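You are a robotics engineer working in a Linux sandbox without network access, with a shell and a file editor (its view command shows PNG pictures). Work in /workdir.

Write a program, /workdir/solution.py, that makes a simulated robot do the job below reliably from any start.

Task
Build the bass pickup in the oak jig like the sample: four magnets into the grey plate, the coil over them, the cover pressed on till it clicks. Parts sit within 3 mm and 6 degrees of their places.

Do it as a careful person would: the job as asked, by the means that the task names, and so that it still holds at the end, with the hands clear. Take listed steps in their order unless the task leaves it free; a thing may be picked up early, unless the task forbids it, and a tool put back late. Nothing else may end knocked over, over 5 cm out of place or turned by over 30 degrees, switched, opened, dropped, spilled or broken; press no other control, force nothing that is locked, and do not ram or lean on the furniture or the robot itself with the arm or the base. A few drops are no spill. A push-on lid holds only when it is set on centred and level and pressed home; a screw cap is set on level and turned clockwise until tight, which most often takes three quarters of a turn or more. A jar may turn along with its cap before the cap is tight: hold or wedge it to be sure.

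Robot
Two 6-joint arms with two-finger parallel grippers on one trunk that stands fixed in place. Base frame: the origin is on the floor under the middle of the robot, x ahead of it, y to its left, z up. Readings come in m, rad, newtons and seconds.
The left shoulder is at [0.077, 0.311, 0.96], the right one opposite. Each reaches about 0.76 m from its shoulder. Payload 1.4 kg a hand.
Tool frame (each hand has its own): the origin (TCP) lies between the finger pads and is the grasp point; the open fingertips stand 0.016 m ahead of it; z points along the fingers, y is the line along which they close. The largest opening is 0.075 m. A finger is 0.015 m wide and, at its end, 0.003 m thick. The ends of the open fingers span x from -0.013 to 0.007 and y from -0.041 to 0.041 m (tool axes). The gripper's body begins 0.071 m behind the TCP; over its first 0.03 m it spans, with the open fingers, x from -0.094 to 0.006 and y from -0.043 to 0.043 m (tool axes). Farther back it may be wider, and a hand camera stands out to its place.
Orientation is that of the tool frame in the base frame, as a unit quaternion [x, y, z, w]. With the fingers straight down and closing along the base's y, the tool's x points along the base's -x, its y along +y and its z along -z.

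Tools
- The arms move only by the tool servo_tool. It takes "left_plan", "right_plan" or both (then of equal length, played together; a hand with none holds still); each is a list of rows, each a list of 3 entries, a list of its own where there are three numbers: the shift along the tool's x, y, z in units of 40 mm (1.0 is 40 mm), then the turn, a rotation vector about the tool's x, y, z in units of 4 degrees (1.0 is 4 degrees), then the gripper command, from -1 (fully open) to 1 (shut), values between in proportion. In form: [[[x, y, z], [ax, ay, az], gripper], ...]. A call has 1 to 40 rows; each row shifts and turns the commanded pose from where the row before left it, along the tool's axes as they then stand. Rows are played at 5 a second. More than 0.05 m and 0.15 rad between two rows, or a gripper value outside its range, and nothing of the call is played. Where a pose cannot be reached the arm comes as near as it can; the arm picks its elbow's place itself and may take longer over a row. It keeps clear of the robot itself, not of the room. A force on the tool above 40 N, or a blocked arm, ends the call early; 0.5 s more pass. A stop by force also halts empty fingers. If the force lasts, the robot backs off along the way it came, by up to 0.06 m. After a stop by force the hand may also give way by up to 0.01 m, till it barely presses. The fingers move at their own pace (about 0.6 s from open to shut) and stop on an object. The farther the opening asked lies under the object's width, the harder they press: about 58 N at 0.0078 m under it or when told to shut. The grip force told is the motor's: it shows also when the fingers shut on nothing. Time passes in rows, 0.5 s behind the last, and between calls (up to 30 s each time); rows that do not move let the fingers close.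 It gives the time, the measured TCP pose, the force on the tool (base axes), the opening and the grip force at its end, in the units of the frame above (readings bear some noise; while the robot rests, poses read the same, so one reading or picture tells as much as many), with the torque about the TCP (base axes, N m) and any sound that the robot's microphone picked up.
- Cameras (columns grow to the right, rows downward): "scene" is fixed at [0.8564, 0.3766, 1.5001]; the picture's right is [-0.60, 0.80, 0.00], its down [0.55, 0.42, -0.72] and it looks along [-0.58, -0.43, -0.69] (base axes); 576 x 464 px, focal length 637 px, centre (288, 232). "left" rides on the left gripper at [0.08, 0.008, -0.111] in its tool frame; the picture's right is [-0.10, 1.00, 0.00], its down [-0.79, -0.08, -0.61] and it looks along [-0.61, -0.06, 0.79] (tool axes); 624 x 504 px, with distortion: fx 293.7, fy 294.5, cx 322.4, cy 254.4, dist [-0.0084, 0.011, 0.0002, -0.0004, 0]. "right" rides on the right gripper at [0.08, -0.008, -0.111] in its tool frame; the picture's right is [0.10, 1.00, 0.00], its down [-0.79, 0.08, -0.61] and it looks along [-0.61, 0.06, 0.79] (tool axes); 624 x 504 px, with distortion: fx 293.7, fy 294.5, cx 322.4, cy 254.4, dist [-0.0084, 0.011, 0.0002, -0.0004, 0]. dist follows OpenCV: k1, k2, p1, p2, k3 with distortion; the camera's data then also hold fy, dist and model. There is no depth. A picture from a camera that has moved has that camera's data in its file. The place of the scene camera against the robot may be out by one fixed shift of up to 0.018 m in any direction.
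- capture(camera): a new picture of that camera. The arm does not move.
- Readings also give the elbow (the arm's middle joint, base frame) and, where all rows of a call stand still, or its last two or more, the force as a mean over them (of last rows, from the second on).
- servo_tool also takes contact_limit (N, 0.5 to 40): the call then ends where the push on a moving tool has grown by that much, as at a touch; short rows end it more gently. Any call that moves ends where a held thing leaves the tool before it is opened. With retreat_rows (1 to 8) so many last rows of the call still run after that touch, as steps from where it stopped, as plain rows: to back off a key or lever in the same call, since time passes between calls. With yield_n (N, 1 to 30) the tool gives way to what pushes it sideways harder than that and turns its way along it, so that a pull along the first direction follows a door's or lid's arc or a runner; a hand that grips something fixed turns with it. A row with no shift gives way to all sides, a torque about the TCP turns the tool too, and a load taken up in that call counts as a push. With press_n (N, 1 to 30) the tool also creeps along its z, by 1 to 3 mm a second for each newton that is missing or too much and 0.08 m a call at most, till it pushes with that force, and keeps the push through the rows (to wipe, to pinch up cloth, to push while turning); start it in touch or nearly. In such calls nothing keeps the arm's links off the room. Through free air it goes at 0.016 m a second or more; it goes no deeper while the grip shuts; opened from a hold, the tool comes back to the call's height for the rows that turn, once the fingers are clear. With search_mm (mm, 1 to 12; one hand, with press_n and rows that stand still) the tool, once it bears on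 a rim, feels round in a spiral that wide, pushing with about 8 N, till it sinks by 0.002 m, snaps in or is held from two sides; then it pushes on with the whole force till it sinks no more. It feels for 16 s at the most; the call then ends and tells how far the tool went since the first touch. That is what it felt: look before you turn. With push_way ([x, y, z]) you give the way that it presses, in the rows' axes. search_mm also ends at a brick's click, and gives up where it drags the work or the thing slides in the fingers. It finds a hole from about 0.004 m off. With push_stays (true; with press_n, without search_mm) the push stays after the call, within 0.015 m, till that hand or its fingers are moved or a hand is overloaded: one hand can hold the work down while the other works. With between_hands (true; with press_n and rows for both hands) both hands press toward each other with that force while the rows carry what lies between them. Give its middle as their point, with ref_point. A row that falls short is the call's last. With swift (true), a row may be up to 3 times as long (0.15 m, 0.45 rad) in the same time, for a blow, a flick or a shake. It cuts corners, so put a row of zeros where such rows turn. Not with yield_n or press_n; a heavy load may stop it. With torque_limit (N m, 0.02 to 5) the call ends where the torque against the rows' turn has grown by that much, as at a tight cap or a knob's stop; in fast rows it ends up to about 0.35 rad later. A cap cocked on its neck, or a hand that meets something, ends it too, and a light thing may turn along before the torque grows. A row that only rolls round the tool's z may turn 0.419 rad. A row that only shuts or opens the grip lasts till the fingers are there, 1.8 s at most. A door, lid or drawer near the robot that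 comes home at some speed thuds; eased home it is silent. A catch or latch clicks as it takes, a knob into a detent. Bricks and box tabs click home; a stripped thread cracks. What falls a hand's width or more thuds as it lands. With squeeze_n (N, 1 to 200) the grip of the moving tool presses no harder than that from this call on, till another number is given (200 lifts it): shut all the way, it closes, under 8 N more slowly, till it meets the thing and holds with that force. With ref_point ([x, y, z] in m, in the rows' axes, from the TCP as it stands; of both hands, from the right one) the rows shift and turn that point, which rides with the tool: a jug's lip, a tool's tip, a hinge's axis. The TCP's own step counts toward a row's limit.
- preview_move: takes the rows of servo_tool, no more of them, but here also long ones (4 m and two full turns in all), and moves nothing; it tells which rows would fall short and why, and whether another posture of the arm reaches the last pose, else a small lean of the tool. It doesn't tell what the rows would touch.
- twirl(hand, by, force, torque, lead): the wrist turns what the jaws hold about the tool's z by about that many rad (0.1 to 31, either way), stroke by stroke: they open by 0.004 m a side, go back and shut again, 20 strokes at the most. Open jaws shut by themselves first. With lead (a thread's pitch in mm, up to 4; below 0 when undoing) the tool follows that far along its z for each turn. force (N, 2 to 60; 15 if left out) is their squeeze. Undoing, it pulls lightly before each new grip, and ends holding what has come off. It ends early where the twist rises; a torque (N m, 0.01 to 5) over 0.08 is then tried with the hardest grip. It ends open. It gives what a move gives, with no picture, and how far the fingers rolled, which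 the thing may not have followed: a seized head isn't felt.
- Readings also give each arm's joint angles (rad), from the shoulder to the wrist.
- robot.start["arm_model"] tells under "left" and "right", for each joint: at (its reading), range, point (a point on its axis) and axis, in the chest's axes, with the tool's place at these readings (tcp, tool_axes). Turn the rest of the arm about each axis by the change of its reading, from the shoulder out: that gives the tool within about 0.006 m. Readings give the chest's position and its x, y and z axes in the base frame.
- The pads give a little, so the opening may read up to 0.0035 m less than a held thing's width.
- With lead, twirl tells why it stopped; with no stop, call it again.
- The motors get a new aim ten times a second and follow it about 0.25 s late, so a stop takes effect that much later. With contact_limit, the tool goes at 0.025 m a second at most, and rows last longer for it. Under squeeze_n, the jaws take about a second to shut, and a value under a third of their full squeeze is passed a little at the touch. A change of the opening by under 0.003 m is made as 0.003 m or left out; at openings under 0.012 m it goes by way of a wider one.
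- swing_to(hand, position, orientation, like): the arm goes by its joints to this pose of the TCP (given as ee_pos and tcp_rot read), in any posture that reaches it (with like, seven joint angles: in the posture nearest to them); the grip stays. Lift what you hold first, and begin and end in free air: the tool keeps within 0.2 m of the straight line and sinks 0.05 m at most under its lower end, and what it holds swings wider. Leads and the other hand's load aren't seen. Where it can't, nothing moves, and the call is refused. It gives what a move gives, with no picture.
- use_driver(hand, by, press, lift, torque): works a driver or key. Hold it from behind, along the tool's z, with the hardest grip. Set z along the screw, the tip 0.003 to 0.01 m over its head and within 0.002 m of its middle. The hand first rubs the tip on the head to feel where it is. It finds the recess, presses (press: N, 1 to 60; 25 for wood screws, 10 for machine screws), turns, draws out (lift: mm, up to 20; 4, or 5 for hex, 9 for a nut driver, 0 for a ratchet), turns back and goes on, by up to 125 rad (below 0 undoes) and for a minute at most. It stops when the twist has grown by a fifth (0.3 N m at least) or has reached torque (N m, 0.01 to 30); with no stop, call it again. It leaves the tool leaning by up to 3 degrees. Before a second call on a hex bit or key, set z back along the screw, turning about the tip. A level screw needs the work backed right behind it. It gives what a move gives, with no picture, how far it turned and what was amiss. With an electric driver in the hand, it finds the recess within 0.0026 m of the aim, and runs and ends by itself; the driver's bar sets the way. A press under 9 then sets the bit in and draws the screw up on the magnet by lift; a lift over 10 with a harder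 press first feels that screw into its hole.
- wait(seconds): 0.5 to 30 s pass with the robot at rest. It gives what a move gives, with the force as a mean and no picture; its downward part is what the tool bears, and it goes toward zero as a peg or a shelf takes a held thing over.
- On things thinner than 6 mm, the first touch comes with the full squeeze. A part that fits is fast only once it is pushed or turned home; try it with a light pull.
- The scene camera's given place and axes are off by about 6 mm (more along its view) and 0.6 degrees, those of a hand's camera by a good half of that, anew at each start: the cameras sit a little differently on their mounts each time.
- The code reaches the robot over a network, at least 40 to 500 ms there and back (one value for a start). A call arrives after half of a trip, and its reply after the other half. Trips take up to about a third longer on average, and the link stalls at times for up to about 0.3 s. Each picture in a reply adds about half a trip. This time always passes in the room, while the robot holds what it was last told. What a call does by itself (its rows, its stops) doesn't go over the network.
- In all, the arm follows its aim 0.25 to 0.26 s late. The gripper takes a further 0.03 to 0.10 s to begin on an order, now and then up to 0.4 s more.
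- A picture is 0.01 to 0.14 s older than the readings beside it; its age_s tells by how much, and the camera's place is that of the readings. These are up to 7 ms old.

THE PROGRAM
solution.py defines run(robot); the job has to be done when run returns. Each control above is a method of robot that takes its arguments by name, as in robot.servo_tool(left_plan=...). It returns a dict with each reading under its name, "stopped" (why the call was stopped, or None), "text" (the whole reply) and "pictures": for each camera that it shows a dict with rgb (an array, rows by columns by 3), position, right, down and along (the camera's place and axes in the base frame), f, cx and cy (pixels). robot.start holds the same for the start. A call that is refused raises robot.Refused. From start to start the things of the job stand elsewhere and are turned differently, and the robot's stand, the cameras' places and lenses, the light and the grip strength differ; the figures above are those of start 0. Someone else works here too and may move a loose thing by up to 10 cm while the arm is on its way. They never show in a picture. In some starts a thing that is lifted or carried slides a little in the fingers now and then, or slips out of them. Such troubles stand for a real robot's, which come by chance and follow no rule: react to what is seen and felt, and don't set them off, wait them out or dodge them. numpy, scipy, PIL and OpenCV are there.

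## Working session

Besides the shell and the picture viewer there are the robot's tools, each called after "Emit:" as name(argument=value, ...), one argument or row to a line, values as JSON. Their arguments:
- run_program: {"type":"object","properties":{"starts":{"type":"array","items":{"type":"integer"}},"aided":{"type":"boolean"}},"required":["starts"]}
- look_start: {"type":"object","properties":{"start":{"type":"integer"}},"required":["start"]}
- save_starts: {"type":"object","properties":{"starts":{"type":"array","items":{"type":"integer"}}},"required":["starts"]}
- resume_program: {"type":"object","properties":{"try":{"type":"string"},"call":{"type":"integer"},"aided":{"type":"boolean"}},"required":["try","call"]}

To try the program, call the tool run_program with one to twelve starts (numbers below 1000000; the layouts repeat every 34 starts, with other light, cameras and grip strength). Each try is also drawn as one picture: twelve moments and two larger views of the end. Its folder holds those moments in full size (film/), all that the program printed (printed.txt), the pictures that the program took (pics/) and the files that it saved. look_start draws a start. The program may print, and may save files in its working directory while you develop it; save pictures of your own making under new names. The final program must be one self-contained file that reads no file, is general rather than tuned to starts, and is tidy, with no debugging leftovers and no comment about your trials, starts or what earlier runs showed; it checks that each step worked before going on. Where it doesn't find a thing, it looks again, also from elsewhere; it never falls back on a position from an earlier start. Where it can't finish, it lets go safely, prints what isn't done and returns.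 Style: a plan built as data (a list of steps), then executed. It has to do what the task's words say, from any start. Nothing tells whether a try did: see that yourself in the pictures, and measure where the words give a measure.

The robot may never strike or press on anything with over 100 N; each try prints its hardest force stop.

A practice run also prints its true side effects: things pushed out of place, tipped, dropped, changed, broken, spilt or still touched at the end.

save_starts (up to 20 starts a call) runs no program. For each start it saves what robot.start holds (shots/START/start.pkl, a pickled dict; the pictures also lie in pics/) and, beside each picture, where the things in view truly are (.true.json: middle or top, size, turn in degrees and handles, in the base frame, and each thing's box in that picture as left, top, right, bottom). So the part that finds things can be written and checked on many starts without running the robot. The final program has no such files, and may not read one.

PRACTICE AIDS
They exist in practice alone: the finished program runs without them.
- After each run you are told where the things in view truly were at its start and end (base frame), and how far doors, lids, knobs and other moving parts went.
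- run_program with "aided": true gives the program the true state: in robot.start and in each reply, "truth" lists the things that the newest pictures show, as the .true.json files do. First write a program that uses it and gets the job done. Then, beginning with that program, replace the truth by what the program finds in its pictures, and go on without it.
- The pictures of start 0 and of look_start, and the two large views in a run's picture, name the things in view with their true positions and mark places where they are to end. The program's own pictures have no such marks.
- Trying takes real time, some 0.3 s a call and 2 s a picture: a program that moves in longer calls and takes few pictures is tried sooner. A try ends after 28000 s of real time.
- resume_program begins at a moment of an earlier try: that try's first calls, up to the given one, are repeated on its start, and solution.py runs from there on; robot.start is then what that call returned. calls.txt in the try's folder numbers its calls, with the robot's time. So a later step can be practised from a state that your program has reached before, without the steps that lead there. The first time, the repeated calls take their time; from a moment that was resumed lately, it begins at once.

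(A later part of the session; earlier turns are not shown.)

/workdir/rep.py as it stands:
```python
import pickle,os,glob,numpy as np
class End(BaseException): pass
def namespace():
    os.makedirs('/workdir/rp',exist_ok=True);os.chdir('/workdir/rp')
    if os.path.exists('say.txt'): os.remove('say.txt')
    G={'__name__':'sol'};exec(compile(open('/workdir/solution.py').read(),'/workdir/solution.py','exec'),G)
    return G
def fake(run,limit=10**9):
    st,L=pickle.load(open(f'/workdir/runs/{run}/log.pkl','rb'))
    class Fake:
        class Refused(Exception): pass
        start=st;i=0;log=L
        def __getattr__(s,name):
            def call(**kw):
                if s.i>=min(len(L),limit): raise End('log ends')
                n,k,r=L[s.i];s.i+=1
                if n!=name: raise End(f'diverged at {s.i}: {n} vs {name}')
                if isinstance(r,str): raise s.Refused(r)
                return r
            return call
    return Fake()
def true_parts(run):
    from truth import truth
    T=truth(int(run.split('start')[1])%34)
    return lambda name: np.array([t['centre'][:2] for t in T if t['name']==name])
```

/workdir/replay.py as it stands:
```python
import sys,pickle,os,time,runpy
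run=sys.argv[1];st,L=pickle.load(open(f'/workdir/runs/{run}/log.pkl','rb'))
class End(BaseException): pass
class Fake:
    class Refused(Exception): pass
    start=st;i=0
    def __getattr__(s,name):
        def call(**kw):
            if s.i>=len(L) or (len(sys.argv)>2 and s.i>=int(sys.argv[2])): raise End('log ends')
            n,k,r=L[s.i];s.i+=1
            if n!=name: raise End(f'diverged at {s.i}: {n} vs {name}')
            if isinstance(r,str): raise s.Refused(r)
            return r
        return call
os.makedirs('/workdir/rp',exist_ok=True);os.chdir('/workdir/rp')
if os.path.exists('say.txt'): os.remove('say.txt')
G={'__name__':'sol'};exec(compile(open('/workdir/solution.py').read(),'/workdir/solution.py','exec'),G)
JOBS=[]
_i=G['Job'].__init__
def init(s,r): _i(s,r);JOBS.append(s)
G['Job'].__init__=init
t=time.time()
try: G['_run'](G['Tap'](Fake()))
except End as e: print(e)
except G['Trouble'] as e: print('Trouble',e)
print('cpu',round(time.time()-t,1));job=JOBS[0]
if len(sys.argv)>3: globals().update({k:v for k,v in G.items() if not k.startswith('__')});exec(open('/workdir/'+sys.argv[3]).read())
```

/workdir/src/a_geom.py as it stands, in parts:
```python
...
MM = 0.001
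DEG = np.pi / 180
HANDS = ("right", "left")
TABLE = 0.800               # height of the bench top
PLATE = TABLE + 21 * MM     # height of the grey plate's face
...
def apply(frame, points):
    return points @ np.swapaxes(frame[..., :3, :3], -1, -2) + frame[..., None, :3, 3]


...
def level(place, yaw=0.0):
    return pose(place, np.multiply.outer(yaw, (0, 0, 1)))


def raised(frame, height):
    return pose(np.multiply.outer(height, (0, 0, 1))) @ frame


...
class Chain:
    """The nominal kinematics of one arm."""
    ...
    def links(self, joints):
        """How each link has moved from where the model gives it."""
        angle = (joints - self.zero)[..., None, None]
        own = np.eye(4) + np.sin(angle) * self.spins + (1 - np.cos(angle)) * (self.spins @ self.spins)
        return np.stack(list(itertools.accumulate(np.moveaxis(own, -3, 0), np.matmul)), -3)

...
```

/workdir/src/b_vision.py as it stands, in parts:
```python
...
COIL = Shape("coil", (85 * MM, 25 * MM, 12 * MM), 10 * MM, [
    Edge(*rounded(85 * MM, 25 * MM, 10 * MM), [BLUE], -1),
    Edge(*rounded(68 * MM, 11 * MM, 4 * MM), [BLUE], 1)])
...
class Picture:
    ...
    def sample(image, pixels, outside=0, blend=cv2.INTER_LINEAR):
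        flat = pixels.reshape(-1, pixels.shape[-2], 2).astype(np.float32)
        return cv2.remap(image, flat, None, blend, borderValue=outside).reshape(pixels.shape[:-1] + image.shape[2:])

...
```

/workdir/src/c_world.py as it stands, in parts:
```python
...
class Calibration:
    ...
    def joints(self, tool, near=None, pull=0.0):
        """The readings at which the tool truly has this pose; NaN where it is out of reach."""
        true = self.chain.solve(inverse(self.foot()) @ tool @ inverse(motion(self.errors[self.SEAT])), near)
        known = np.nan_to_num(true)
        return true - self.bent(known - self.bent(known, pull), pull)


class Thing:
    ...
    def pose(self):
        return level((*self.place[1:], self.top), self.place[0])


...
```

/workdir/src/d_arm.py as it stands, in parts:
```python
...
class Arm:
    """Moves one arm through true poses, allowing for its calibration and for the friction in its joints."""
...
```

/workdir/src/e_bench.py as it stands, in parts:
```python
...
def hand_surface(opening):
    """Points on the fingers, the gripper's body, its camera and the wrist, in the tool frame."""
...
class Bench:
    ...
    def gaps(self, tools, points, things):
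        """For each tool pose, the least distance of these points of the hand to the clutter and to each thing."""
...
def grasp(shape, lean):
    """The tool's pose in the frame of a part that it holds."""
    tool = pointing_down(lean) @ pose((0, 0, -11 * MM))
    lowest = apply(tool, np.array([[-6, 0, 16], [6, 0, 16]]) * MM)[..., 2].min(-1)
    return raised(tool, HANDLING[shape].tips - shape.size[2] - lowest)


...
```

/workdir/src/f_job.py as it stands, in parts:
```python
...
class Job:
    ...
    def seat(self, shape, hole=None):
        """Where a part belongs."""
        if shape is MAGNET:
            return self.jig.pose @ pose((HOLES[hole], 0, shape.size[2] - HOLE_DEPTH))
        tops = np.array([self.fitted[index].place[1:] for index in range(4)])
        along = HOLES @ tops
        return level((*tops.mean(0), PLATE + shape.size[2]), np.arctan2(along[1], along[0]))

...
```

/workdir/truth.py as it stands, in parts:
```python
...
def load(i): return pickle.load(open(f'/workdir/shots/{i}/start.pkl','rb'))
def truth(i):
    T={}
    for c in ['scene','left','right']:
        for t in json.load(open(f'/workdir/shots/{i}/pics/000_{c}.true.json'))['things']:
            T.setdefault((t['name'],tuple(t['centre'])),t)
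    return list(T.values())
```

View /workdir/view/a.png

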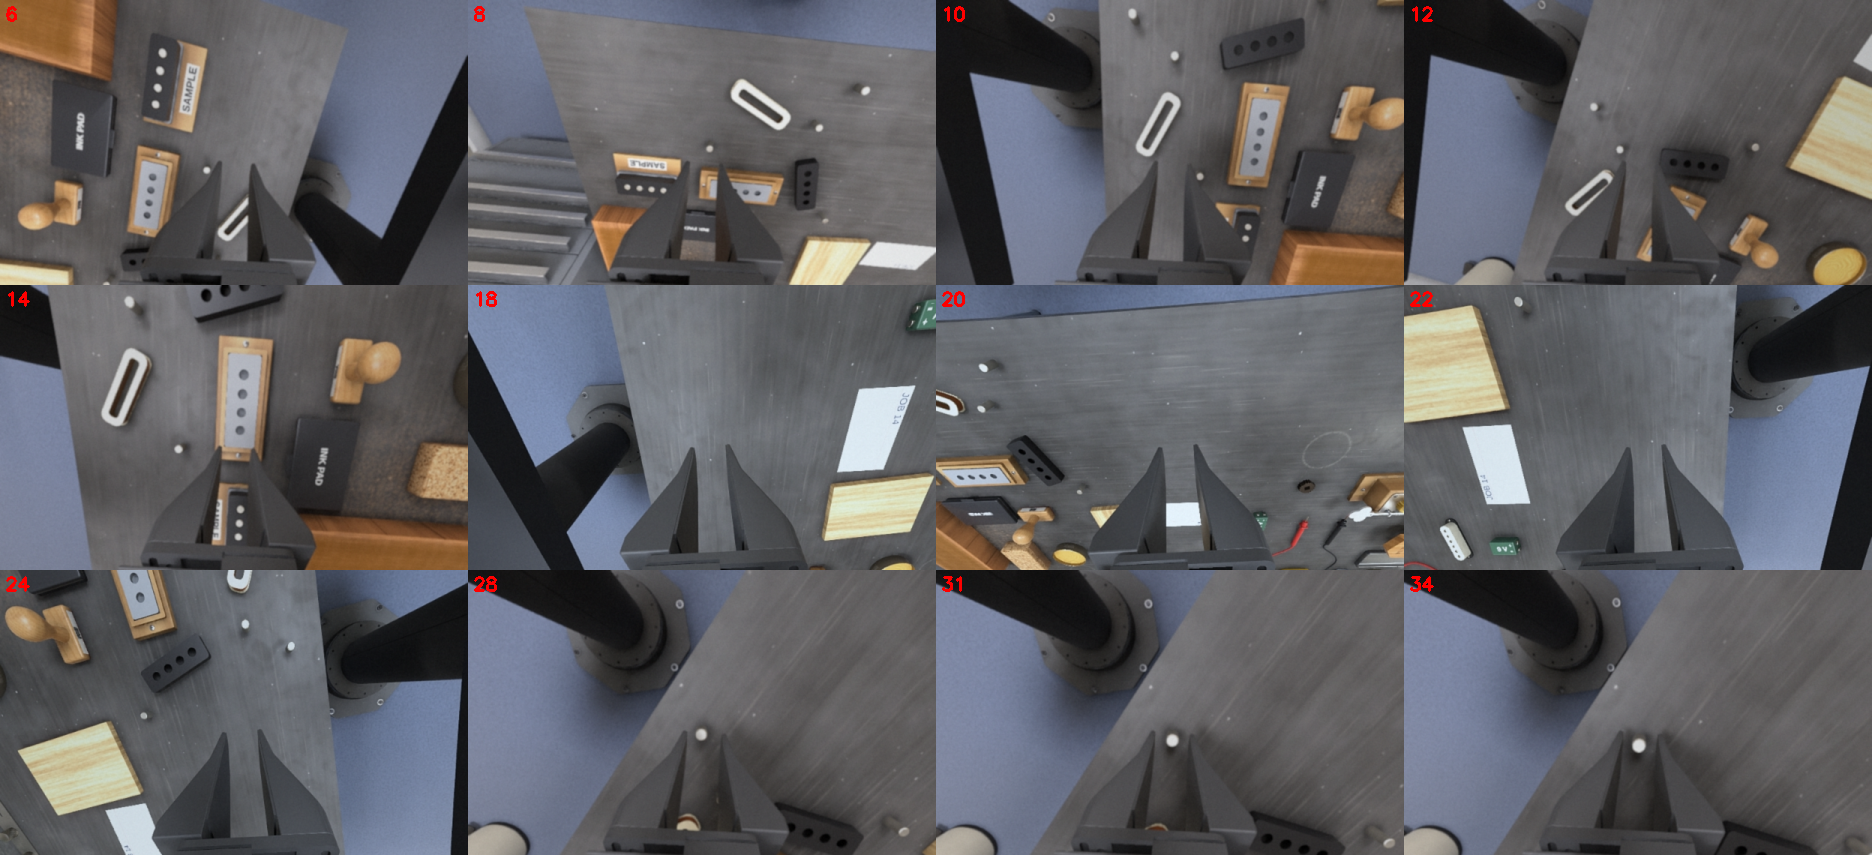

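View /workdir/view/b.png

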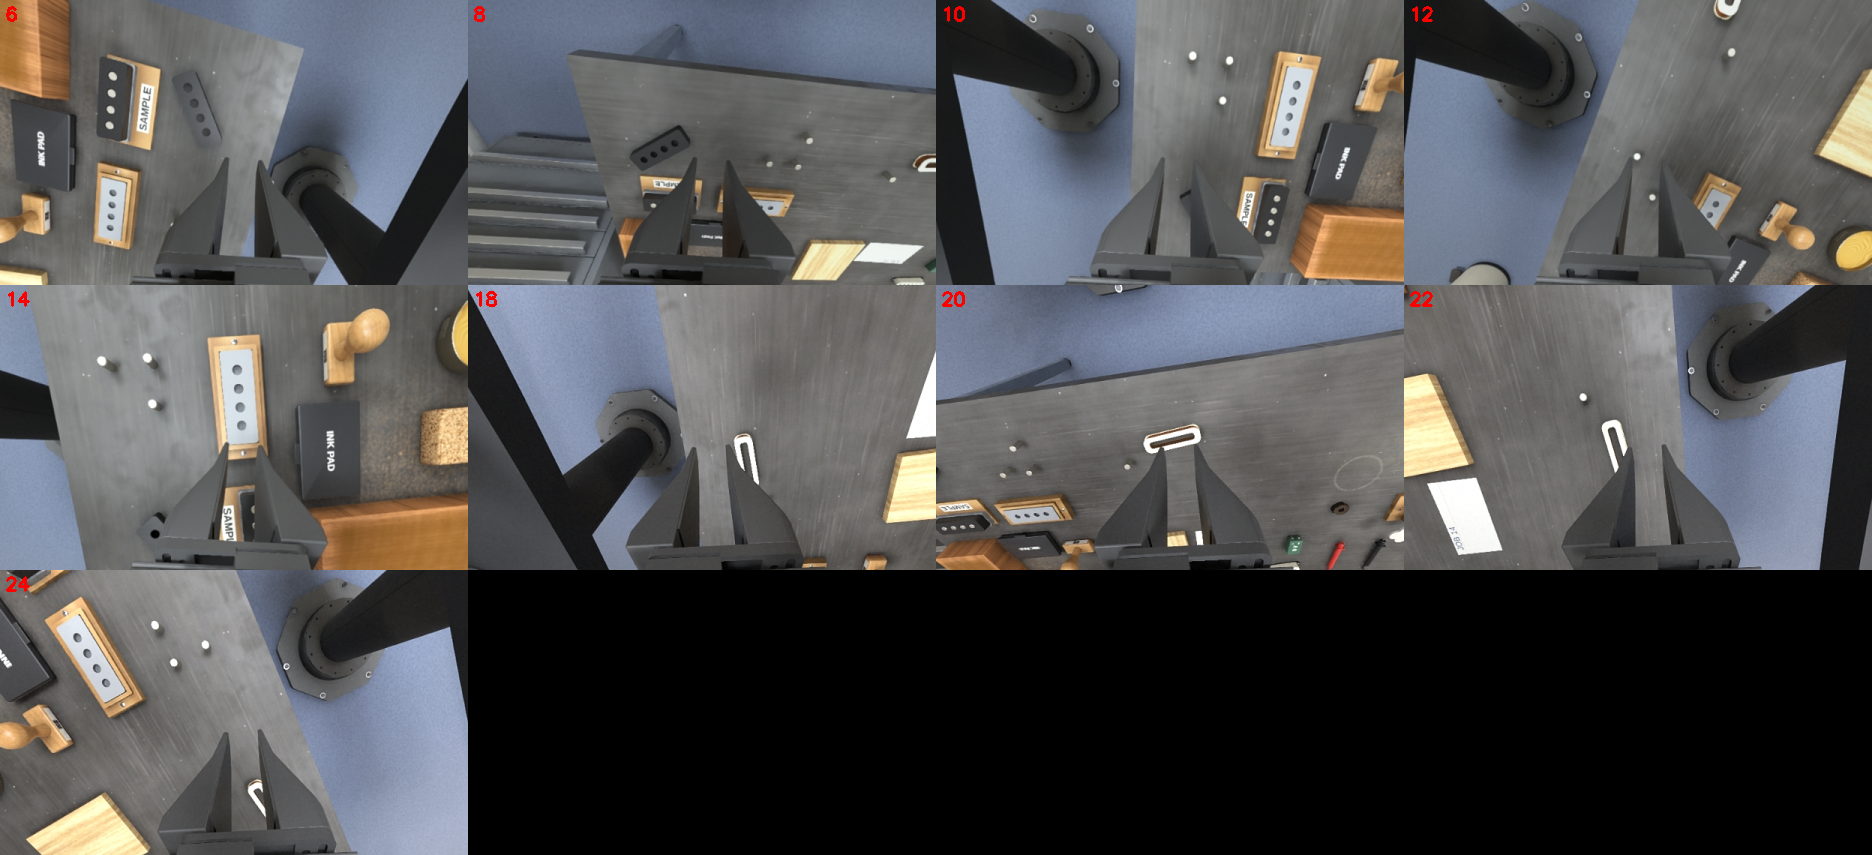

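```bash
cd /workdir; echo == 146; grep -n "^direct\|^relay\|^FIT" runs/022_start146/say.txt | sed 's/np.float64//g' | cut -c1-200; awk '/^relay/{n=NR} {a[NR]=$0} END{for(i=n;i<=NR;i++) print a[i]}' runs/022_start146/say.txt | grep -v "^       " | cut -c1-200 | head -60; echo == 136; grep -n "press\|out of" runs/022_start136/say.txt | cut -c1-420 | head
```

```text
== 146
62:direct [(1.06), (1.07), (1.06), (1.06)]
63:FIT magnet 3 left cost 1.06 -0.12 0.78 lean -40.00000000000001 yaws 1.4812023631417576e-05 -30.18729991044716 tilt 0.0 0.0235 0.0235
160:direct [(1.4), (3.79), (1.78)]
161:FIT magnet 2 right cost 1.40 -0.12 0.92 lean -40.00000000000001 yaws 8.344727911038924e-05 69.89283890282229 tilt 0.0 0.0235 0.0235
264:direct [(5.44), (1.54)]
265:FIT magnet 1 right cost 1.54 0.39 0.90 lean -40.00000000000001 yaws 50.00006531814247 69.98486029837865 tilt 0.0 0.0235 0.0235
385:direct [(inf)]
386:relay 0.022800822499441292 1.1858380673504247 [0.35 0.04 0.82]
relay 0.022800822499441292 1.1858380673504247 [0.35 0.04 0.82]
   #138 t=243.1 servo r 23  [0.2203, -0.4709, 1.0033] F [1.2, -1.4, 0.2] op 0.0239 0.0 
   #139 t=244.1 swing r 0  [0.2209, -0.4707, 1.003] F [0.8, -1.5, 0.6] op 0.0239 0.0 
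   #140 t=248.7 servo l 19  [0.5392, 0.1912, 0.8517] F [-8.3, 0.2, -0.6] op 0.0239 0.0 
   #141 capture left
   #142 t=250.2 servo l 2  [0.5429, 0.1911, 0.8633] F [9.0, 0.4, -1.8] op 0.0239 0.2 
   #143 t=252.3 servo l 7  [0.5453, 0.1866, 0.8444] F [1.0, 1.2, 2.0] op 0.0239 0.1 
   #144 capture left
  aim [2.88 0.44 0.89] 2.8800000000000003 [ 3.83 23.09 -3.35 -5.18  3.83  4.67]
   #145 t=253.8 servo l 2  [0.5457, 0.1891, 0.8501] F [9.9, 0.0, -2.0] op 0.0239 0.1 
   #146 t=256.0 servo l 7  [0.5432, 0.1868, 0.8273] F [-0.6, -0.1, 2.0] op 0.0239 0.1 
   #147 capture left
  aim [0.61 0.29 0.2 ] 0.61 [  4.45  18.46   5.65 -10.57   4.73   6.2 ]
   #148 t=257.3 swing l 0  [0.5431, 0.1873, 0.8272] F [-2.3, -0.7, -0.4] op 0.0239 0.1 
   #149 t=259.2 servo l 5  [0.5432, 0.1874, 0.8275] F [-1.0, 0.3, 0.3] op 0.0078 52.0 
  seat [-5.94 -2.96 -6.85 -1.41  0.87  0.5 ]
   #150 capture left
     TRUE magnet [542, 184, 811] y116 t0
  load 0.25 1.0 [-0.01  0.02  0.    0.71 -0.05  0.1 ] 0.0078
   #151 t=261.8 servo l 7  [0.5416, 0.1877, 0.8563] F [-0.2, -0.9, -2.8] op 0.0078 51.8 
   #152 capture left
     TRUE magnet [541, 184, 839] y116 t1
  load 0.25 1.0 [-0.01  0.04  0.   -0.04 -0.05 -0.12] 0.0078
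   #153 t=265.4 servo l 12  [0.3571, 0.0405, 0.8473] F [9.6, -4.2, -1.7] op 0.0078 52.0 
   #154 t=266.5 servo l 2  [0.3605, 0.0446, 0.8518] F [6.0, -3.3, -2.7] op 0.0078 51.8 
   #155 t=268.6 servo l 7  [0.3599, 0.0412, 0.831] F [0.3, 0.1, 2.1] op 0.0078 52.0 
   #156 capture left
     TRUE magnet [359, 43, 815] y76 t0
  load 0.25 0.5 [-0.01  0.07  0.    0.38 -0.11 -0.11] 0.0078
  aim [ 0.37 -0.16 -1.24] 0.37 [  4.92  16.36   9.51 -13.91  -8.    15.2 ]
   #157 t=270.1 servo l 2  [0.3609, 0.0454, 0.8434] F [-4.7, -0.6, -3.3] op 0.0078 52.5 
   #158 t=273.1 servo l 11  [0.3599, 0.0424, 0.8215] F [-1.6, 0.8, 1.4] op 0.0078 52.4 
   #159 t=274.0 swing l 0  [0.3598, 0.0429, 0.822] F [0.5, -0.3, -0.9] op 0.0078 52.1 
   #160 t=275.7 servo l 4  [0.3598, 0.0427, 0.8219] F [-1.6, 1.2, -1.0] op 0.0239 0.1  heard: thud, thud
   #161 t=277.8 servo l 7  [0.3607, 0.0433, 0.8504] F [0.9, -0.1, -3.3] op 0.0239 0.1 
   #162 capture left
     TRUE magnet [319, -12, 5] y143 t90
Traceback (most recent call last):
  File "solution.py", line 1288, in run
    try: _run(tap)
  File "solution.py", line 1249, in run
    job.fit_magnet(number)
    ~~~~~~~~~~~~~~^^^^^^^^
  File "solution.py", line 1218, in fit_magnet
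    self.fit(MAGNET, self.order[number])
    ~~~~~~~~^^^^^^^^^^^^^^^^^^^^^^^^^^^^
  File "solution.py", line 1195, in fit
    thing = self.set_down(first, spot)
  File "solution.py", line 1144, in set_down
    raise Trouble(f"the {shape.name} does not stand where it was put down")
<run_path>.Trouble: the magnet does not stand where it was put down

== 136
663:  press 10 [2.26, 0.67, 9.58] [-3.04  0.   -0.25]
665:  press 16 [0.16, 0.37, 15.55] [-8.61  0.82 -2.46]
667:  press 20 [-0.22, 0.59, 19.71] [-6.94  3.76 -4.98]
675:    job.press_cover()
677:  File "solution.py", line 1234, in press_cover
678:    arm.press(tip, force)
680:  File "solution.py", line 654, in press
```

```bash
cd /workdir; sed -n 640,672p runs/022_start136/say.txt | grep -v "^       " | cut -c1-330; grep "^FIT" runs/022_start136/say.txt | tail -2; for s in 137 165; do grep "^FIT cover\|  press" runs/022_start$s/say.txt | cut -c1-200; done; python3 - <<'E'
import pickle,numpy as np
st,L=pickle.load(open('runs/022_start136/log.pkl','rb'))
for n,k,r in L[-7:]:
    if n!='capture': print(n,r['right_joint angles'],r['stopped'],[ (a,b) for a,b in r.items() if 'reach' in a])
print(st['arm_model']['right']['range'])
E
```

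```text
  fitted 3 True [28.19  0.19 16.  ] -0.018806675874266706
  fitted 2 True [10.   -0.24 16.  ] 0.21435082681925868
  fitted 1 True [-9.04 -0.07 16.  ] 0.2852672636497978
  fitted 0 True [-28.18  -0.27  16.  ] 0.08206980246503538
  fitted coil False [-0.68 -1.57 12.  ] 0.22581529198984543
  fitted cover False [-0.24  0.01 15.5 ] 0.34135316747598504
   #250 t=390.7 servo r 4  [0.5355, 0.0045, 0.884] F [-0.9, -1.0, 0.8] op 0.0154 0.1 
   #251 t=391.7 servo r 2  [0.5351, 0.0018, 0.8878] F [-1.4, -0.4, -2.4] op 0.0154 0.0 
   #252 t=393.7 servo r 7  [0.5337, 0.0051, 0.8625] F [1.3, 0.0, 2.7] op 0.0154 0.0 
   #253 capture right
  aim [ 0.52 -1.    0.36] 1.0 [ 4.36 18.39  3.51 -9.65  0.03  4.39]
   #254 t=395.1 servo r 3  [0.5331, 0.0012, 0.8755] F [-0.2, 0.0, -3.8] op 0.0154 0.1 
   #255 t=398.1 servo r 12  [0.5341, 0.0052, 0.8561] F [3.3, -0.2, 4.2] op 0.0154 0.2 
   #256 t=400.1 servo r 7  [0.5335, 0.002, 0.8529] F [2.7, 1.8, 10.8] op 0.0154 0.5 
  press 10 [2.26, 0.67, 9.58] [-3.04  0.   -0.25]
   #257 t=402.1 servo r 7  [0.5321, -0.0023, 0.8502] F [-0.3, -0.1, 14.1] op 0.0154 0.1 
  press 16 [0.16, 0.37, 15.55] [-8.61  0.82 -2.46]
   #258 t=404.1 servo r 7  [0.5311, -0.0035, 0.8479] F [-0.3, 1.9, 18.4] op 0.0154 0.0 
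  press 20 [-0.22, 0.59, 19.71] [-6.94  3.76 -4.98]
   #259 t=406.6 servo r 7  [0.5327, 0.0028, 0.8575] F [0.0, -1.3, 1.1] op 0.0154 0.1 stopped in row 7 (right hand): the arm was blocked (hand on something outside); the commanded pose is now the measured one stops so far: 1 stopped in row 7 (right hand): the arm was blocked (hand on something outside); the commanded pose is now 
   #260 t=407.4 swing r 0  [0.5328, 0.0024, 0.8577] F [2.8, 0.8, 0.3] op 0.0154 0.0  stops so far: 1
Traceback (most recent call last):
  File "solution.py", line 1288, in run
    try: _run(tap)
FIT coil None right cost 3.12 -0.06 1.74 lean -40.00000000000001 yaws 58.10394621158106 88.48341935266484 tilt 0.0 0.039 0.039
FIT cover None right cost 2.26 -0.10 2.04 lean 29.999999999999996 yaws 150.23981230920242 -91.7834012185842 tilt 0.0 0.045 0.045
FIT cover None right cost 0.51 -0.07 0.55 lean 19.999999999999996 yaws 100.46194226094833 -91.2943030766587 tilt 0.0 0.045 0.045
  press 10 [1.13, 0.18, 9.54] [-1.68  1.21 -0.26]
  press 16 [-0.44, 0.05, 15.44] [-2.62  2.33 -1.85]
  press 20 [0.21, 0.04, 19.04] [-3.04  3.17 -3.37]
  press 24 [2.83, 0.4, 23.35] [-2.58  5.43 -5.76]
FIT cover None right cost 1.66 -0.12 0.73 lean -29.999999999999996 yaws 99.79528913216132 88.00163775220776 tilt 0.0 0.045 0.045
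  press 10 [-4.3, -2.64, 7.84] [ 1.33 -0.76 -0.46]
  press 16 [1.04, 0.66, 14.85] [ 0.27  0.64 -3.38]
  press 20 [2.35, 1.28, 19.84] [-1.19  2.3  -5.79]
  press 24 [-0.4, -0.27, 22.94] [-1.37  3.5  -8.56]
servo_tool [0.368, 0.983, 0.0, 0.969, 0.976, 1.107, 1.967] None []
servo_tool [0.375, 0.995, 0.0, 1.025, 0.887, 1.108, 1.97] None []
servo_tool [0.372, 0.993, 0.0, 1.037, 0.881, 1.117, 1.97] None []
servo_tool [0.365, 0.991, 0.0, 1.047, 0.887, 1.117, 1.967] None []
servo_tool [0.365, 0.991, 0.0, 1.056, 0.883, 1.117, 1.965] None []
servo_tool [0.363, 0.983, 0.0, 1.059, 0.859, 1.075, 1.965] stopped in row 7 (right hand): the arm was blocked (hand on something outside); the commanded pose is now the measured one []
swing_to [0.363, 0.981, 0.0, 1.059, 0.86, 1.079, 1.965] None []
[[-2.58309, 3.01942], [-1.53589, 2.05949], [0.0, 0.0], [0.03491, 3.05433], [-1.53589, 1.53589], [0.03491, 3.10669], [-2.05949, 2.05949]]
```

View /workdir/runs/022_start136/film.png

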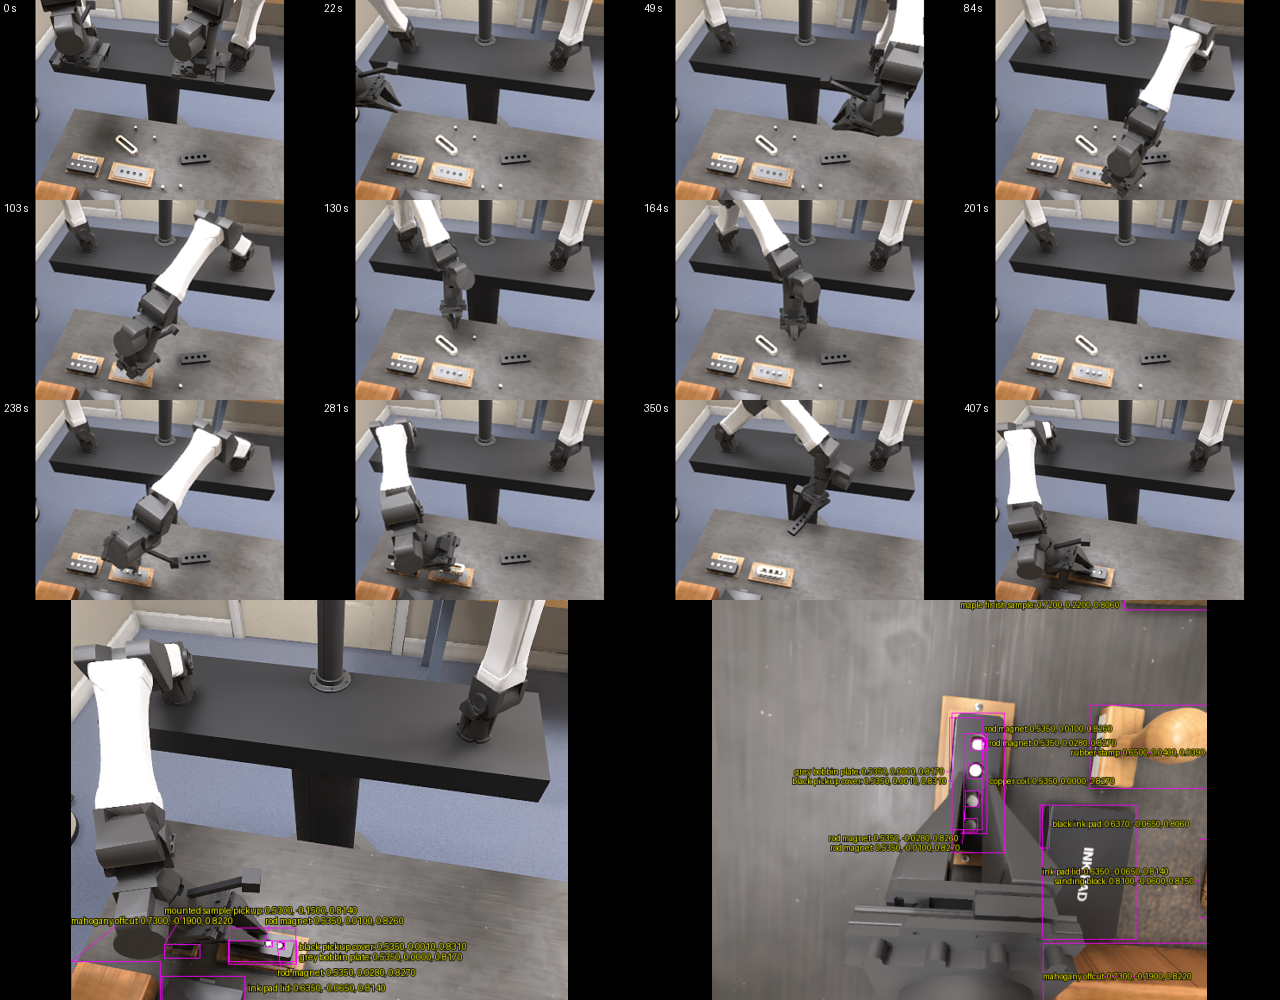

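```bash
cd /workdir; cat truth.py; cat > t10.py <<'E'
from rep import *
from truth import truth
G=namespace();globals().update({k:v for k,v in G.items() if not k.startswith('__')})
st=fake('022_start156').start
ch={h:Chain(st['arm_model'][h],np.array(st['chest position'])) for h in HANDS}
c=ch['right']
print(c.points.round(3), c.zero)
for e in (0.1,0.2,0.3,0.35,0.4,0.45,0.5,0.55,0.62,0.7,0.8,1.0):
    q=np.array([0,1.0,e,0.5,1.57,0]);L=c.links(q)
    print(e,np.linalg.norm(apply(L[2],c.points[3:4])[0]-apply(L[0],c.points[1:2])[0]).round(4),end='; ')
print()
for s in range(34):
    T=truth(s);p=[t['centre'][:2] for t in T if t['name']=='grey bobbin plate'][0]
    loose=np.array([t['centre'][:2] for t in T if t['name'] in('rod magnet','copper coil','black pickup cover')])
    print(s,np.round(p,3),'min dx %.3f'%(loose[:,0].min()-p[0]),'max dx %.3f'%(loose[:,0].max()-p[0]),'dy %.3f %.3f'%(loose[:,1].min()-p[1],loose[:,1].max()-p[1]))
print([t['name'] for t in T])
E
python3 t10.py
```

```text
import pickle,numpy as np,json
def load(i): return pickle.load(open(f'/workdir/shots/{i}/start.pkl','rb'))
def truth(i):
    T={}
    for c in ['scene','left','right']:
        for t in json.load(open(f'/workdir/shots/{i}/pics/000_{c}.true.json'))['things']:
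            T.setdefault((t['name'],tuple(t['centre'])),t)
    return list(T.values())
[[ 0.06 -0.3   0.92]
 [ 0.08 -0.29  0.96]
 [ 0.1  -0.28  1.22]
 [ 0.32 -0.18  1.27]
 [ 0.36 -0.17  1.19]
 [ 0.32 -0.18  1.16]] [0.42 0.07 1.57 1.5  1.58 0.41]
0.1 0.5149; 0.2 0.5161; 0.3 0.5159; 0.35 0.5154; 0.4 0.5145; 0.45 0.5133; 0.5 0.5118; 0.55 0.51; 0.62 0.5069; 0.7 0.5026; 0.8 0.4961; 1.0 0.4794; 
0 [0.54 0.  ] min dx -0.157 max dx 0.022 dy -0.042 0.182
1 [ 0.48 -0.15] min dx -0.179 max dx -0.011 dy -0.048 0.228
2 [0.54 0.  ] min dx -0.139 max dx 0.021 dy -0.105 0.178
3 [ 0.54 -0.05] min dx -0.163 max dx 0.031 dy -0.191 0.221
4 [ 0.43 -0.05] min dx -0.122 max dx 0.061 dy -0.127 0.136
5 [ 0.54 -0.15] min dx -0.163 max dx 0.046 dy -0.055 0.158
6 [0.54 0.05] min dx -0.112 max dx -0.032 dy -0.181 0.206
7 [ 0.54 -0.05] min dx -0.170 max dx -0.037 dy -0.064 0.194
8 [ 0.54 -0.05] min dx -0.138 max dx -0.011 dy -0.014 0.256
9 [0.54 0.05] min dx -0.131 max dx 0.053 dy -0.131 0.187
10 [ 0.58 -0.05] min dx -0.125 max dx -0.043 dy -0.080 0.234
11 [ 0.48 -0.1 ] min dx -0.164 max dx -0.019 dy -0.125 0.267
12 [ 0.54 -0.05] min dx -0.120 max dx -0.014 dy -0.149 0.162
13 [ 0.48 -0.1 ] min dx -0.111 max dx 0.010 dy -0.090 0.172
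14 [ 0.48 -0.1 ] min dx -0.149 max dx -0.019 dy -0.081 0.258
15 [0.54 0.05] min dx -0.105 max dx 0.011 dy -0.106 0.250
16 [ 0.48 -0.1 ] min dx -0.113 max dx -0.014 dy -0.122 0.214
17 [0.43 0.  ] min dx -0.107 max dx 0.062 dy -0.148 0.169Traceback (most recent call last):
  File "/workdir/t10.py", line 13, in <module>
    T=truth(s);p=[t['centre'][:2] for t in T if t['name']=='grey bobbin plate'][0]
                 ~~~~~~~~~~~~~~~~~~~~~~~~~~~~~~~~~~~~~~~~~~~~~~~~~~~~~~~~~~~~~~^^^
IndexError: list index out of range
```

```bash
cd /workdir; cat > t10.py <<'E'
from rep import *
from truth import truth
G=namespace();globals().update({k:v for k,v in G.items() if not k.startswith('__')})
f=fake('022_start156');arms=[Arm(f,h) for h in HANDS]
P={}
for s in range(34):
    T=truth(s);p=[t['centre'][:2] for t in T if t['name'] in('grey bobbin plate',) ]
    if not p: print(s,[ (t['name'],t['centre']) for t in T if 'jig' in t['name']]);continue
    P.setdefault(tuple(np.round(p[0],3)),[]).append(s)
for p in sorted(P):
    print(p,P[p])
    if p[0]<0.53: continue
    for tilt in (0,4,8,12):
      out=[]
      for off in (0,15,25):
        best=(-9,)
        for arm in arms:
            leans=np.arange(-45,46,5)*DEG
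            g=grasp(COIL,leans)
            for yaw in (90,-90):
                for t in {tilt,-tilt}:
                  for o in {off,-off}:
                    tools=level((*p,PLATE+12*MM),yaw*DEG)@pose(turn=(t*DEG,0,0))@pose((o*MM,0,0))@g
                    q=arm.calibration.joints(tools)
                    room=np.minimum(arm.chain.room(q),arm.chain.room(arm.calibration.joints(raised(tools,28*MM)))+0.03)
                    i=room.argmax()
                    if room[i]>best[0]: best=(round(room[i],2),arm.hand[0],yaw,round(leans[i]/DEG),o,q[i][[2,4,5]].round(2))
        out.append(best)
      print('    tilt',tilt,*out)
E
python3 t10.py | sed 's/np.float64//g; s/array//g'
```

```text
18 []
((0.435), (-0.1)) [28]
((0.435), (-0.05)) [4, 31]
((0.435), (0.0)) [17]
((0.435), (0.05)) [25]
((0.485), (-0.15)) [1, 22, 32]
((0.485), (-0.1)) [11, 13, 14, 16, 19, 33]
((0.485), (0.05)) [27, 29]
((0.535), (-0.15)) [5]
    tilt 0 ((0.46), 'r', -90, 35, 0, ([1.18, 0.96, 1.6 ])) ((0.47), 'r', -90, 30, 15, ([1.16, 1.05, 1.59])) ((0.46), 'r', -90, 35, 25, ([1.16, 0.96, 1.54]))
    tilt 4 ((0.55), 'r', 90, -30, 0, ([ 1.21,  1.07, -1.33])) ((0.56), 'r', 90, -30, -15, ([ 1.22,  1.07, -1.37])) ((0.55), 'r', 90, -30, -25, ([ 1.23,  1.07, -1.39]))
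    tilt 8 ((0.65), 'r', 90, -25, 0, ([ 1.3 ,  1.18, -1.3 ])) ((0.66), 'r', 90, -25, -15, ([ 1.32,  1.18, -1.34])) ((0.66), 'r', 90, -25, -25, ([ 1.33,  1.17, -1.36]))
    tilt 12 ((0.73), 'r', 90, -20, 0, ([ 1.39,  1.3 , -1.28])) ((0.75), 'r', 90, -20, -15, ([ 1.41,  1.29, -1.31])) ((0.73), 'r', 90, -20, -25, ([ 1.42,  1.28, -1.33]))
((0.535), (-0.1)) [24]
    tilt 0 ((0.4), 'r', 90, -40, 0, ([ 1.1 ,  0.9 , -1.25])) ((0.4), 'r', 90, -40, 15, ([ 1.08,  0.9 , -1.22])) ((0.41), 'r', 90, -35, -25, ([ 1.08,  0.98, -1.3 ]))
    tilt 4 ((0.51), 'r', 90, -35, 0, ([ 1.19,  1.01, -1.24])) ((0.5), 'r', 90, -35, 15, ([ 1.16,  1.01, -1.2 ])) ((0.51), 'r', 90, -30, -25, ([ 1.17,  1.08, -1.27]))
    tilt 8 ((0.61), 'r', 90, -30, 0, ([ 1.27,  1.12, -1.22])) ((0.61), 'r', 90, -30, -15, ([ 1.29,  1.11, -1.25])) ((0.61), 'r', 90, -25, -25, ([ 1.26,  1.2 , -1.25]))
    tilt 12 ((0.69), 'r', 90, -25, 0, ([ 1.34,  1.24, -1.2 ])) ((0.72), 'r', 90, -25, -15, ([ 1.37,  1.23, -1.23])) ((0.72), 'r', 90, -25, -25, ([ 1.39,  1.22, -1.25]))
((0.535), (-0.05)) [3, 7, 8, 12]
    tilt 0 ((0.35), 'r', 90, -40, 0, ([ 1.02,  0.92, -1.13])) ((0.38), 'r', 90, -40, -15, ([ 1.05,  0.91, -1.17])) ((0.4), 'r', 90, -40, -25, ([ 1.07,  0.91, -1.19]))
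    tilt 4 ((0.45), 'r', 90, -40, 0, ([ 1.16,  0.95, -1.13])) ((0.46), 'r', 90, -35, -15, ([ 1.12,  1.03, -1.16])) ((0.48), 'r', 90, -35, -25, ([ 1.14,  1.02, -1.18]))
    tilt 8 ((0.56), 'r', 90, -35, 0, ([ 1.22,  1.06, -1.13])) ((0.55), 'r', 90, -35, -15, ([ 1.25,  1.05, -1.16])) ((0.56), 'r', 90, -30, -25, ([ 1.21,  1.13, -1.17]))
    tilt 12 ((0.63), 'r', 90, -30, 0, ([ 1.28,  1.18, -1.12])) ((0.66), 'r', 90, -30, -15, ([ 1.32,  1.17, -1.15])) ((0.66), 'r', 90, -30, -25, ([ 1.34,  1.16, -1.17]))
((0.535), (0.0)) [0, 2]
    tilt 0 ((0.32), 'r', 90, -45, 0, ([ 0.98,  0.86, -1.02])) ((0.36), 'r', 90, -45, -15, ([ 1.02,  0.86, -1.05])) ((0.35), 'r', 90, -45, -25, ([ 1.04,  0.85, -1.08]))
    tilt 4 ((0.39), 'r', 90, -45, 0, ([ 1.11,  0.89, -1.03])) ((0.41), 'r', 90, -40, -15, ([ 1.07,  0.97, -1.06])) ((0.44), 'r', 90, -40, -25, ([ 1.1 ,  0.96, -1.08]))
    tilt 8 ((0.51), 'r', 90, -40, 0, ([ 1.16,  1.01, -1.03])) ((0.5), 'r', 90, -40, -15, ([ 1.2 ,  1.  , -1.06])) ((0.5), 'r', 90, -35, -25, ([ 1.15,  1.08, -1.08]))
    tilt 12 ((0.55), 'r', 90, -35, 0, ([ 1.2 ,  1.13, -1.04])) ((0.6), 'r', 90, -35, -15, ([ 1.25,  1.12, -1.06])) ((0.61), 'r', 90, -35, -25, ([ 1.28,  1.11, -1.08]))
((0.535), (0.05)) [6, 9, 15, 26]
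    tilt 0 ((0.21), 'l', 90, 40, 0, ([1.2 , 0.89, 1.85])) ((0.25), 'l', 90, 40, 15, ([1.21, 0.89, 1.81])) ((0.29), 'l', 90, 45, 25, ([1.24, 0.8 , 1.77]))
    tilt 4 ((0.28), 'r', 90, -45, 0, ([ 0.94,  0.93, -0.93])) ((0.34), 'r', 90, -45, -15, ([ 1.  ,  0.92, -0.96])) ((0.38), 'r', 90, -45, -25, ([ 1.04,  0.91, -0.98]))
    tilt 8 ((0.42), 'r', 90, -45, 0, ([ 1.07,  0.97, -0.94])) ((0.45), 'r', 90, -45, -15, ([ 1.13,  0.95, -0.97])) ((0.45), 'r', 90, -45, -25, ([ 1.16,  0.95, -0.98]))
    tilt 12 ((0.5), 'r', 90, -45, 0, ([ 1.19,  1.  , -0.95])) ((0.51), 'r', 90, -40, -15, ([ 1.16,  1.07, -0.98])) ((0.55), 'r', 90, -40, -25, ([ 1.2 ,  1.06, -1.  ]))
((0.585), (-0.15)) [23]
    tilt 0 ((-0.07), 'r', -90, 45, 0, ([0.59, 0.79, 1.55])) ((-0.02), 'r', -90, 45, -15, ([0.64, 0.79, 1.59])) ((0.01), 'r', -90, 45, -25, ([0.66, 0.79, 1.62]))
    tilt 4 ((0.16), 'r', -90, 40, 0, ([0.8 , 0.87, 1.58])) ((0.19), 'r', -90, 45, -15, ([0.82, 0.79, 1.59])) ((0.2), 'r', -90, 45, -25, ([0.83, 0.79, 1.62]))
    tilt 8 ((0.32), 'r', -90, 35, 0, ([0.96, 0.96, 1.6 ])) ((0.34), 'r', -90, 40, -15, ([0.97, 0.88, 1.61])) ((0.35), 'r', -90, 40, -25, ([0.98, 0.88, 1.64]))
    tilt 12 ((0.46), 'r', -90, 35, 0, ([1.1 , 0.97, 1.6 ])) ((0.46), 'r', -90, 30, 15, ([1.1 , 1.05, 1.59])) ((0.46), 'r', 90, -35, -25, ([ 1.12,  0.99, -1.43]))
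((0.585), (-0.1)) [20]
    tilt 0 ((0.05), 'r', -90, 45, 0, ([0.69, 0.79, 1.69])) ((0.06), 'r', -90, 45, -15, ([0.7 , 0.79, 1.73])) ((0.06), 'r', -90, 45, -25, ([0.7 , 0.79, 1.75]))
    tilt 4 ((0.23), 'r', -90, 45, 0, ([0.86, 0.79, 1.69])) ((0.24), 'r', -90, 45, -15, ([0.86, 0.8 , 1.73])) ((0.24), 'r', -90, 45, -25, ([0.87, 0.8 , 1.75]))
    tilt 8 ((0.36), 'r', -90, 40, 0, ([0.99, 0.89, 1.7 ])) ((0.35), 'r', -90, 40, 15, ([0.98, 0.88, 1.66])) ((0.35), 'r', -90, 40, 25, ([0.98, 0.88, 1.64]))
    tilt 12 ((0.44), 'r', 90, -40, 0, ([ 1.09,  0.94, -1.28])) ((0.43), 'r', 90, -40, -15, ([ 1.11,  0.93, -1.31])) ((0.43), 'r', 90, -40, -25, ([ 1.12,  0.93, -1.34]))
((0.585), (-0.05)) [10, 30]
    tilt 0 ((0.05), 'r', -90, 45, 0, ([0.7 , 0.8 , 1.82])) ((0.06), 'r', -90, 45, 15, ([0.7 , 0.8 , 1.78])) ((0.06), 'r', -90, 45, 25, ([0.7 , 0.79, 1.75]))
    tilt 4 ((0.23), 'r', -90, 45, 0, ([0.86, 0.81, 1.82])) ((0.24), 'r', -90, 45, 15, ([0.86, 0.81, 1.78])) ((0.24), 'r', -90, 45, 25, ([0.87, 0.8 , 1.75]))
    tilt 8 ((0.24), 'r', -90, 45, 0, ([0.99, 0.83, 1.81])) ((0.28), 'r', -90, 45, 15, ([0.99, 0.82, 1.78])) ((0.31), 'r', -90, 45, 25, ([0.99, 0.81, 1.75]))
    tilt 12 ((0.39), 'r', 90, -45, 0, ([ 1.06,  0.89, -1.18])) ((0.38), 'r', 90, -45, -15, ([ 1.09,  0.88, -1.21])) ((0.4), 'r', 90, -40, -25, ([ 1.05,  0.96, -1.23]))
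((0.585), (0.05)) [21]
    tilt 0 ((-0.2), 'l', 90, 35, 0, ([0.53, 0.98, 1.83])) ((-0.14), 'l', 90, 35, 15, ([0.57, 0.97, 1.79])) ((-0.01), 'l', 90, 40, 25, ([0.66, 0.88, 1.76]))
    tilt 4 ((0.12), 'l', 90, 35, 0, ([0.77, 0.99, 1.83])) ((0.2), 'l', 90, 40, 15, ([0.84, 0.9 , 1.79])) ((0.2), 'l', 90, 40, 25, ([0.84, 0.89, 1.76]))
    tilt 8 ((0.24), 'l', 90, 45, 0, ([0.99, 0.83, 1.82])) ((0.28), 'l', 90, 45, 15, ([0.99, 0.82, 1.78])) ((0.31), 'l', 90, 45, 25, ([1.  , 0.81, 1.75]))
    tilt 12 ((0.22), 'l', 90, 30, 0, ([1.04, 1.11, 1.84])) ((0.25), 'l', 90, 30, 15, ([1.06, 1.1 , 1.81])) ((0.27), 'l', 90, 30, 25, ([1.08, 1.1 , 1.79]))
```

```bash
cd /workdir; grep "^direct\|^relay\|^FIT" runs/022_start156/say.txt | sed 's/np.float64//g' | cut -c1-200 | tail -3; cat > t11.py <<'E'
thing=[t for t in job.loose if t.shape is COIL][0];seat=job.seat(COIL)
print('jig',job.jig.place,'sample',job.sample and job.sample.place,'coil',thing.place)
others=[o for o in job.things if o is not thing]
for arm in job.arms[:1]:
  print(arm.calibration.errors[:9])
  for yaw in (0,180):
    for tilt in (-8,8):
      leans=np.array([-40,-35,25,30,35,40])*DEG
      tools=seat@level((0,0,0),yaw*DEG)@pose(turn=(tilt*DEG,0,0))@grasp(COIL,leans)
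      q=arm.calibration.joints(tools)
      print(yaw,tilt,arm.chain.room(q),(job.bench.gaps(tools,hand_surface(0.033),others)*1000).round().tolist())
H=((job.bench.heights-TABLE)*1000).round().astype(int)
for i in range(30,62,2): print('%.2f'%job.bench.XS[i],' '.join('%2d'%h if h>13 else ' .' for h in H[i,15:60]))
E
python3 replay.py 022_start156 9999 t11.py
```

```text
FIT magnet 0 right cost 4.05 0.63 3.25 lean -40.00000000000001 yaws 50.00008719557198 11.336051446878061 tilt 0.0 0.0235 0.0155
direct [(inf)]
relay 0.3861713015373648 inf [0.37 0.1  0.81]
Trouble neither arm can bring the coil to the jig
cpu 32.8
jig [ 1.59  0.59 -0.09] sample [ 1.6   0.6  -0.24] coil [ 1.24  0.5  -0.05]
[ 0.01 -0.    0.01 -0.04 -0.03  0.03 -0.02  0.03 -0.07]
0 -8 [ 0.2   0.14 -1.   -1.   -1.   -1.  ] [[-14.0, 0.0, 17.0, 104.0, 20.0, 11.0, 10.0, 13.0], [-1.0, 0.0, 30.0, 103.0, 19.0, 11.0, 10.0, 14.0], [26.0, 0.0, 93.0, 99.0, 11.0, 10.0, 11.0, 21.0], [26.0, 0.0, 93.0, 100.0, 10.0, 10.0, 11.0, 21.0], [20.0, 0.0, 93.0, 101.0, 10.0, 10.0, 11.0, 22.0], [10.0, 0.0, 93.0, 99.0, 11.0, 10.0, 11.0, 22.0]]
0 8 [-1. -1. -1. -1. -1. -1.] [[-14.0, 0.0, 17.0, 127.0, 20.0, 10.0, 10.0, 13.0], [-23.0, 0.0, 30.0, 127.0, 19.0, 10.0, 10.0, 14.0], [26.0, 0.0, 93.0, 114.0, 11.0, 10.0, 11.0, 21.0], [26.0, 0.0, 93.0, 113.0, 10.0, 10.0, 11.0, 21.0], [20.0, 0.0, 93.0, 112.0, 11.0, 10.0, 11.0, 21.0], [10.0, 0.0, 93.0, 111.0, 11.0, 10.0, 11.0, 21.0]]
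180 -8 [-1. -1. -1. -1. -1. -1.] [[26.0, 0.0, 87.0, 118.0, 13.0, 10.0, 10.0, 20.0], [26.0, 0.0, 81.0, 119.0, 14.0, 10.0, 10.0, 19.0], [-24.0, 0.0, 21.0, 128.0, 21.0, 11.0, 10.0, 11.0], [-35.0, 0.0, 14.0, 129.0, 21.0, 11.0, 10.0, 10.0], [-47.0, 0.0, 6.0, 131.0, 21.0, 11.0, 11.0, 11.0], [-59.0, 0.0, -3.0, 132.0, 21.0, 11.0, 11.0, 11.0]]
180 8 [-1.   -1.    0.19  0.22  0.24  0.25] [[26.0, 0.0, 87.0, 100.0, 13.0, 11.0, 10.0, 20.0], [26.0, 0.0, 81.0, 99.0, 14.0, 11.0, 10.0, 19.0], [-17.0, 0.0, 21.0, 110.0, 21.0, 11.0, 10.0, 11.0], [-27.0, 0.0, 16.0, 113.0, 21.0, 11.0, 10.0, 10.0], [-37.0, 0.0, 7.0, 116.0, 21.0, 11.0, 11.0, 10.0], [-47.0, 0.0, 1.0, 119.0, 21.0, 11.0, 11.0, 11.0]]
0.50  .  .  .  .  .  .  .  .  .  .  .  .  .  .  .  .  .  .  .  .  .  .  .  .  .  .  .  .  .  .  .  .  .  .  .  .  .  .  .  .  .  .  .  .  .
0.52  .  .  .  .  .  .  .  .  .  .  .  .  .  .  .  .  .  .  .  .  .  .  .  .  .  .  .  .  .  .  .  .  .  .  .  .  .  .  .  .  .  .  .  .  .
0.54  .  .  .  .  .  . 50 100 100 100 100 70 70 70 70 60 60 40  . 40 40 40  .  .  .  .  .  .  .  .  .  .  .  .  .  .  .  .  .  .  .  .  .  .  .
0.56  .  .  .  .  .  . 50 100 100 100 60 40 60 60 60 50 40 40  . 40 40 40  .  .  .  .  .  .  .  .  .  .  .  .  .  .  .  .  .  .  .  .  .  .  .
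0.58  .  .  .  .  .  . 40 40 40 40 40  .  .  .  .  .  .  .  .  .  .  .  .  .  .  .  .  .  .  .  .  .  .  .  .  .  .  .  .  .  .  .  .  .  .
0.60  .  .  .  .  .  .  .  .  .  .  .  .  .  .  .  .  .  .  .  .  .  .  .  .  .  .  .  .  .  .  .  .  .  .  .  .  .  .  .  .  .  .  .  .  .
0.62  .  .  .  .  .  .  .  .  .  .  .  .  .  .  .  .  .  .  .  .  .  .  .  .  .  .  .  .  .  .  .  .  .  .  .  .  .  .  .  .  .  .  .  .  .
0.64  .  . 50 60 80 90 100 110 110 110 110 110 110 110  .  .  .  .  .  .  .  .  .  .  .  .  .  .  .  .  .  .  .  .  .  .  .  .  .  .  .  .  .  .  .
0.66  . 40 50 60 80 90 100 110 110 110 110 110 110 100 100  .  .  .  .  .  .  .  .  .  .  .  .  .  .  .  .  .  .  .  .  .  .  .  .  .  .  .  . 40 50
0.68  . 40 50 60 80 90 100 110 110 110 110 90 110 110 110  .  .  .  .  .  .  .  .  .  .  .  .  . 50 100 100 100 60 40  .  .  .  .  .  .  .  .  . 40 50
0.70  . 40 50 60 80 90 90 90 80 80 90 90 110 110 110  .  .  .  .  .  .  .  .  .  .  .  . 40 50 100 100 100 80 40  .  .  .  .  .  .  .  .  . 40 50
0.72 40 50 50 60 60 70 70 70 80 80 110 110 110 110 110 60 50 50 50 110 110 110 40  .  .  .  .  .  . 80 80 80 80  .  .  .  .  .  .  .  .  .  . 40 50
0.74 50 50 50 60 60 70 70 70 100 100 110 110 110 110 110 50 50 50 50 110 110 110 40  .  .  .  .  .  .  . 60 60 60  .  .  .  .  .  .  .  .  .  . 40 50
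0.76 50 50 50 60 60 80 80 80 90 100 110 110 110 110 110 40 40 40 40 110 110 110 90 90  .  .  .  .  .  .  .  .  .  .  .  .  .  .  .  .  .  .  .  . 80
0.78 40 50 50 60 70 80 80 80 80 90 90 90 90 90 90  .  .  .  . 90 90 90 90 90 80  .  .  .  .  .  .  .  .  .  .  .  .  .  .  .  . 50 50 70 80
0.80 40 50 50 60 70 70 70 70 70 70 70 70 70 70 70 60 60 60 60 60 70 70 70 70 70  .  .  . 70 80 80 80 80 70 60 60 60  . 40 40 40 50 50 60 60
```

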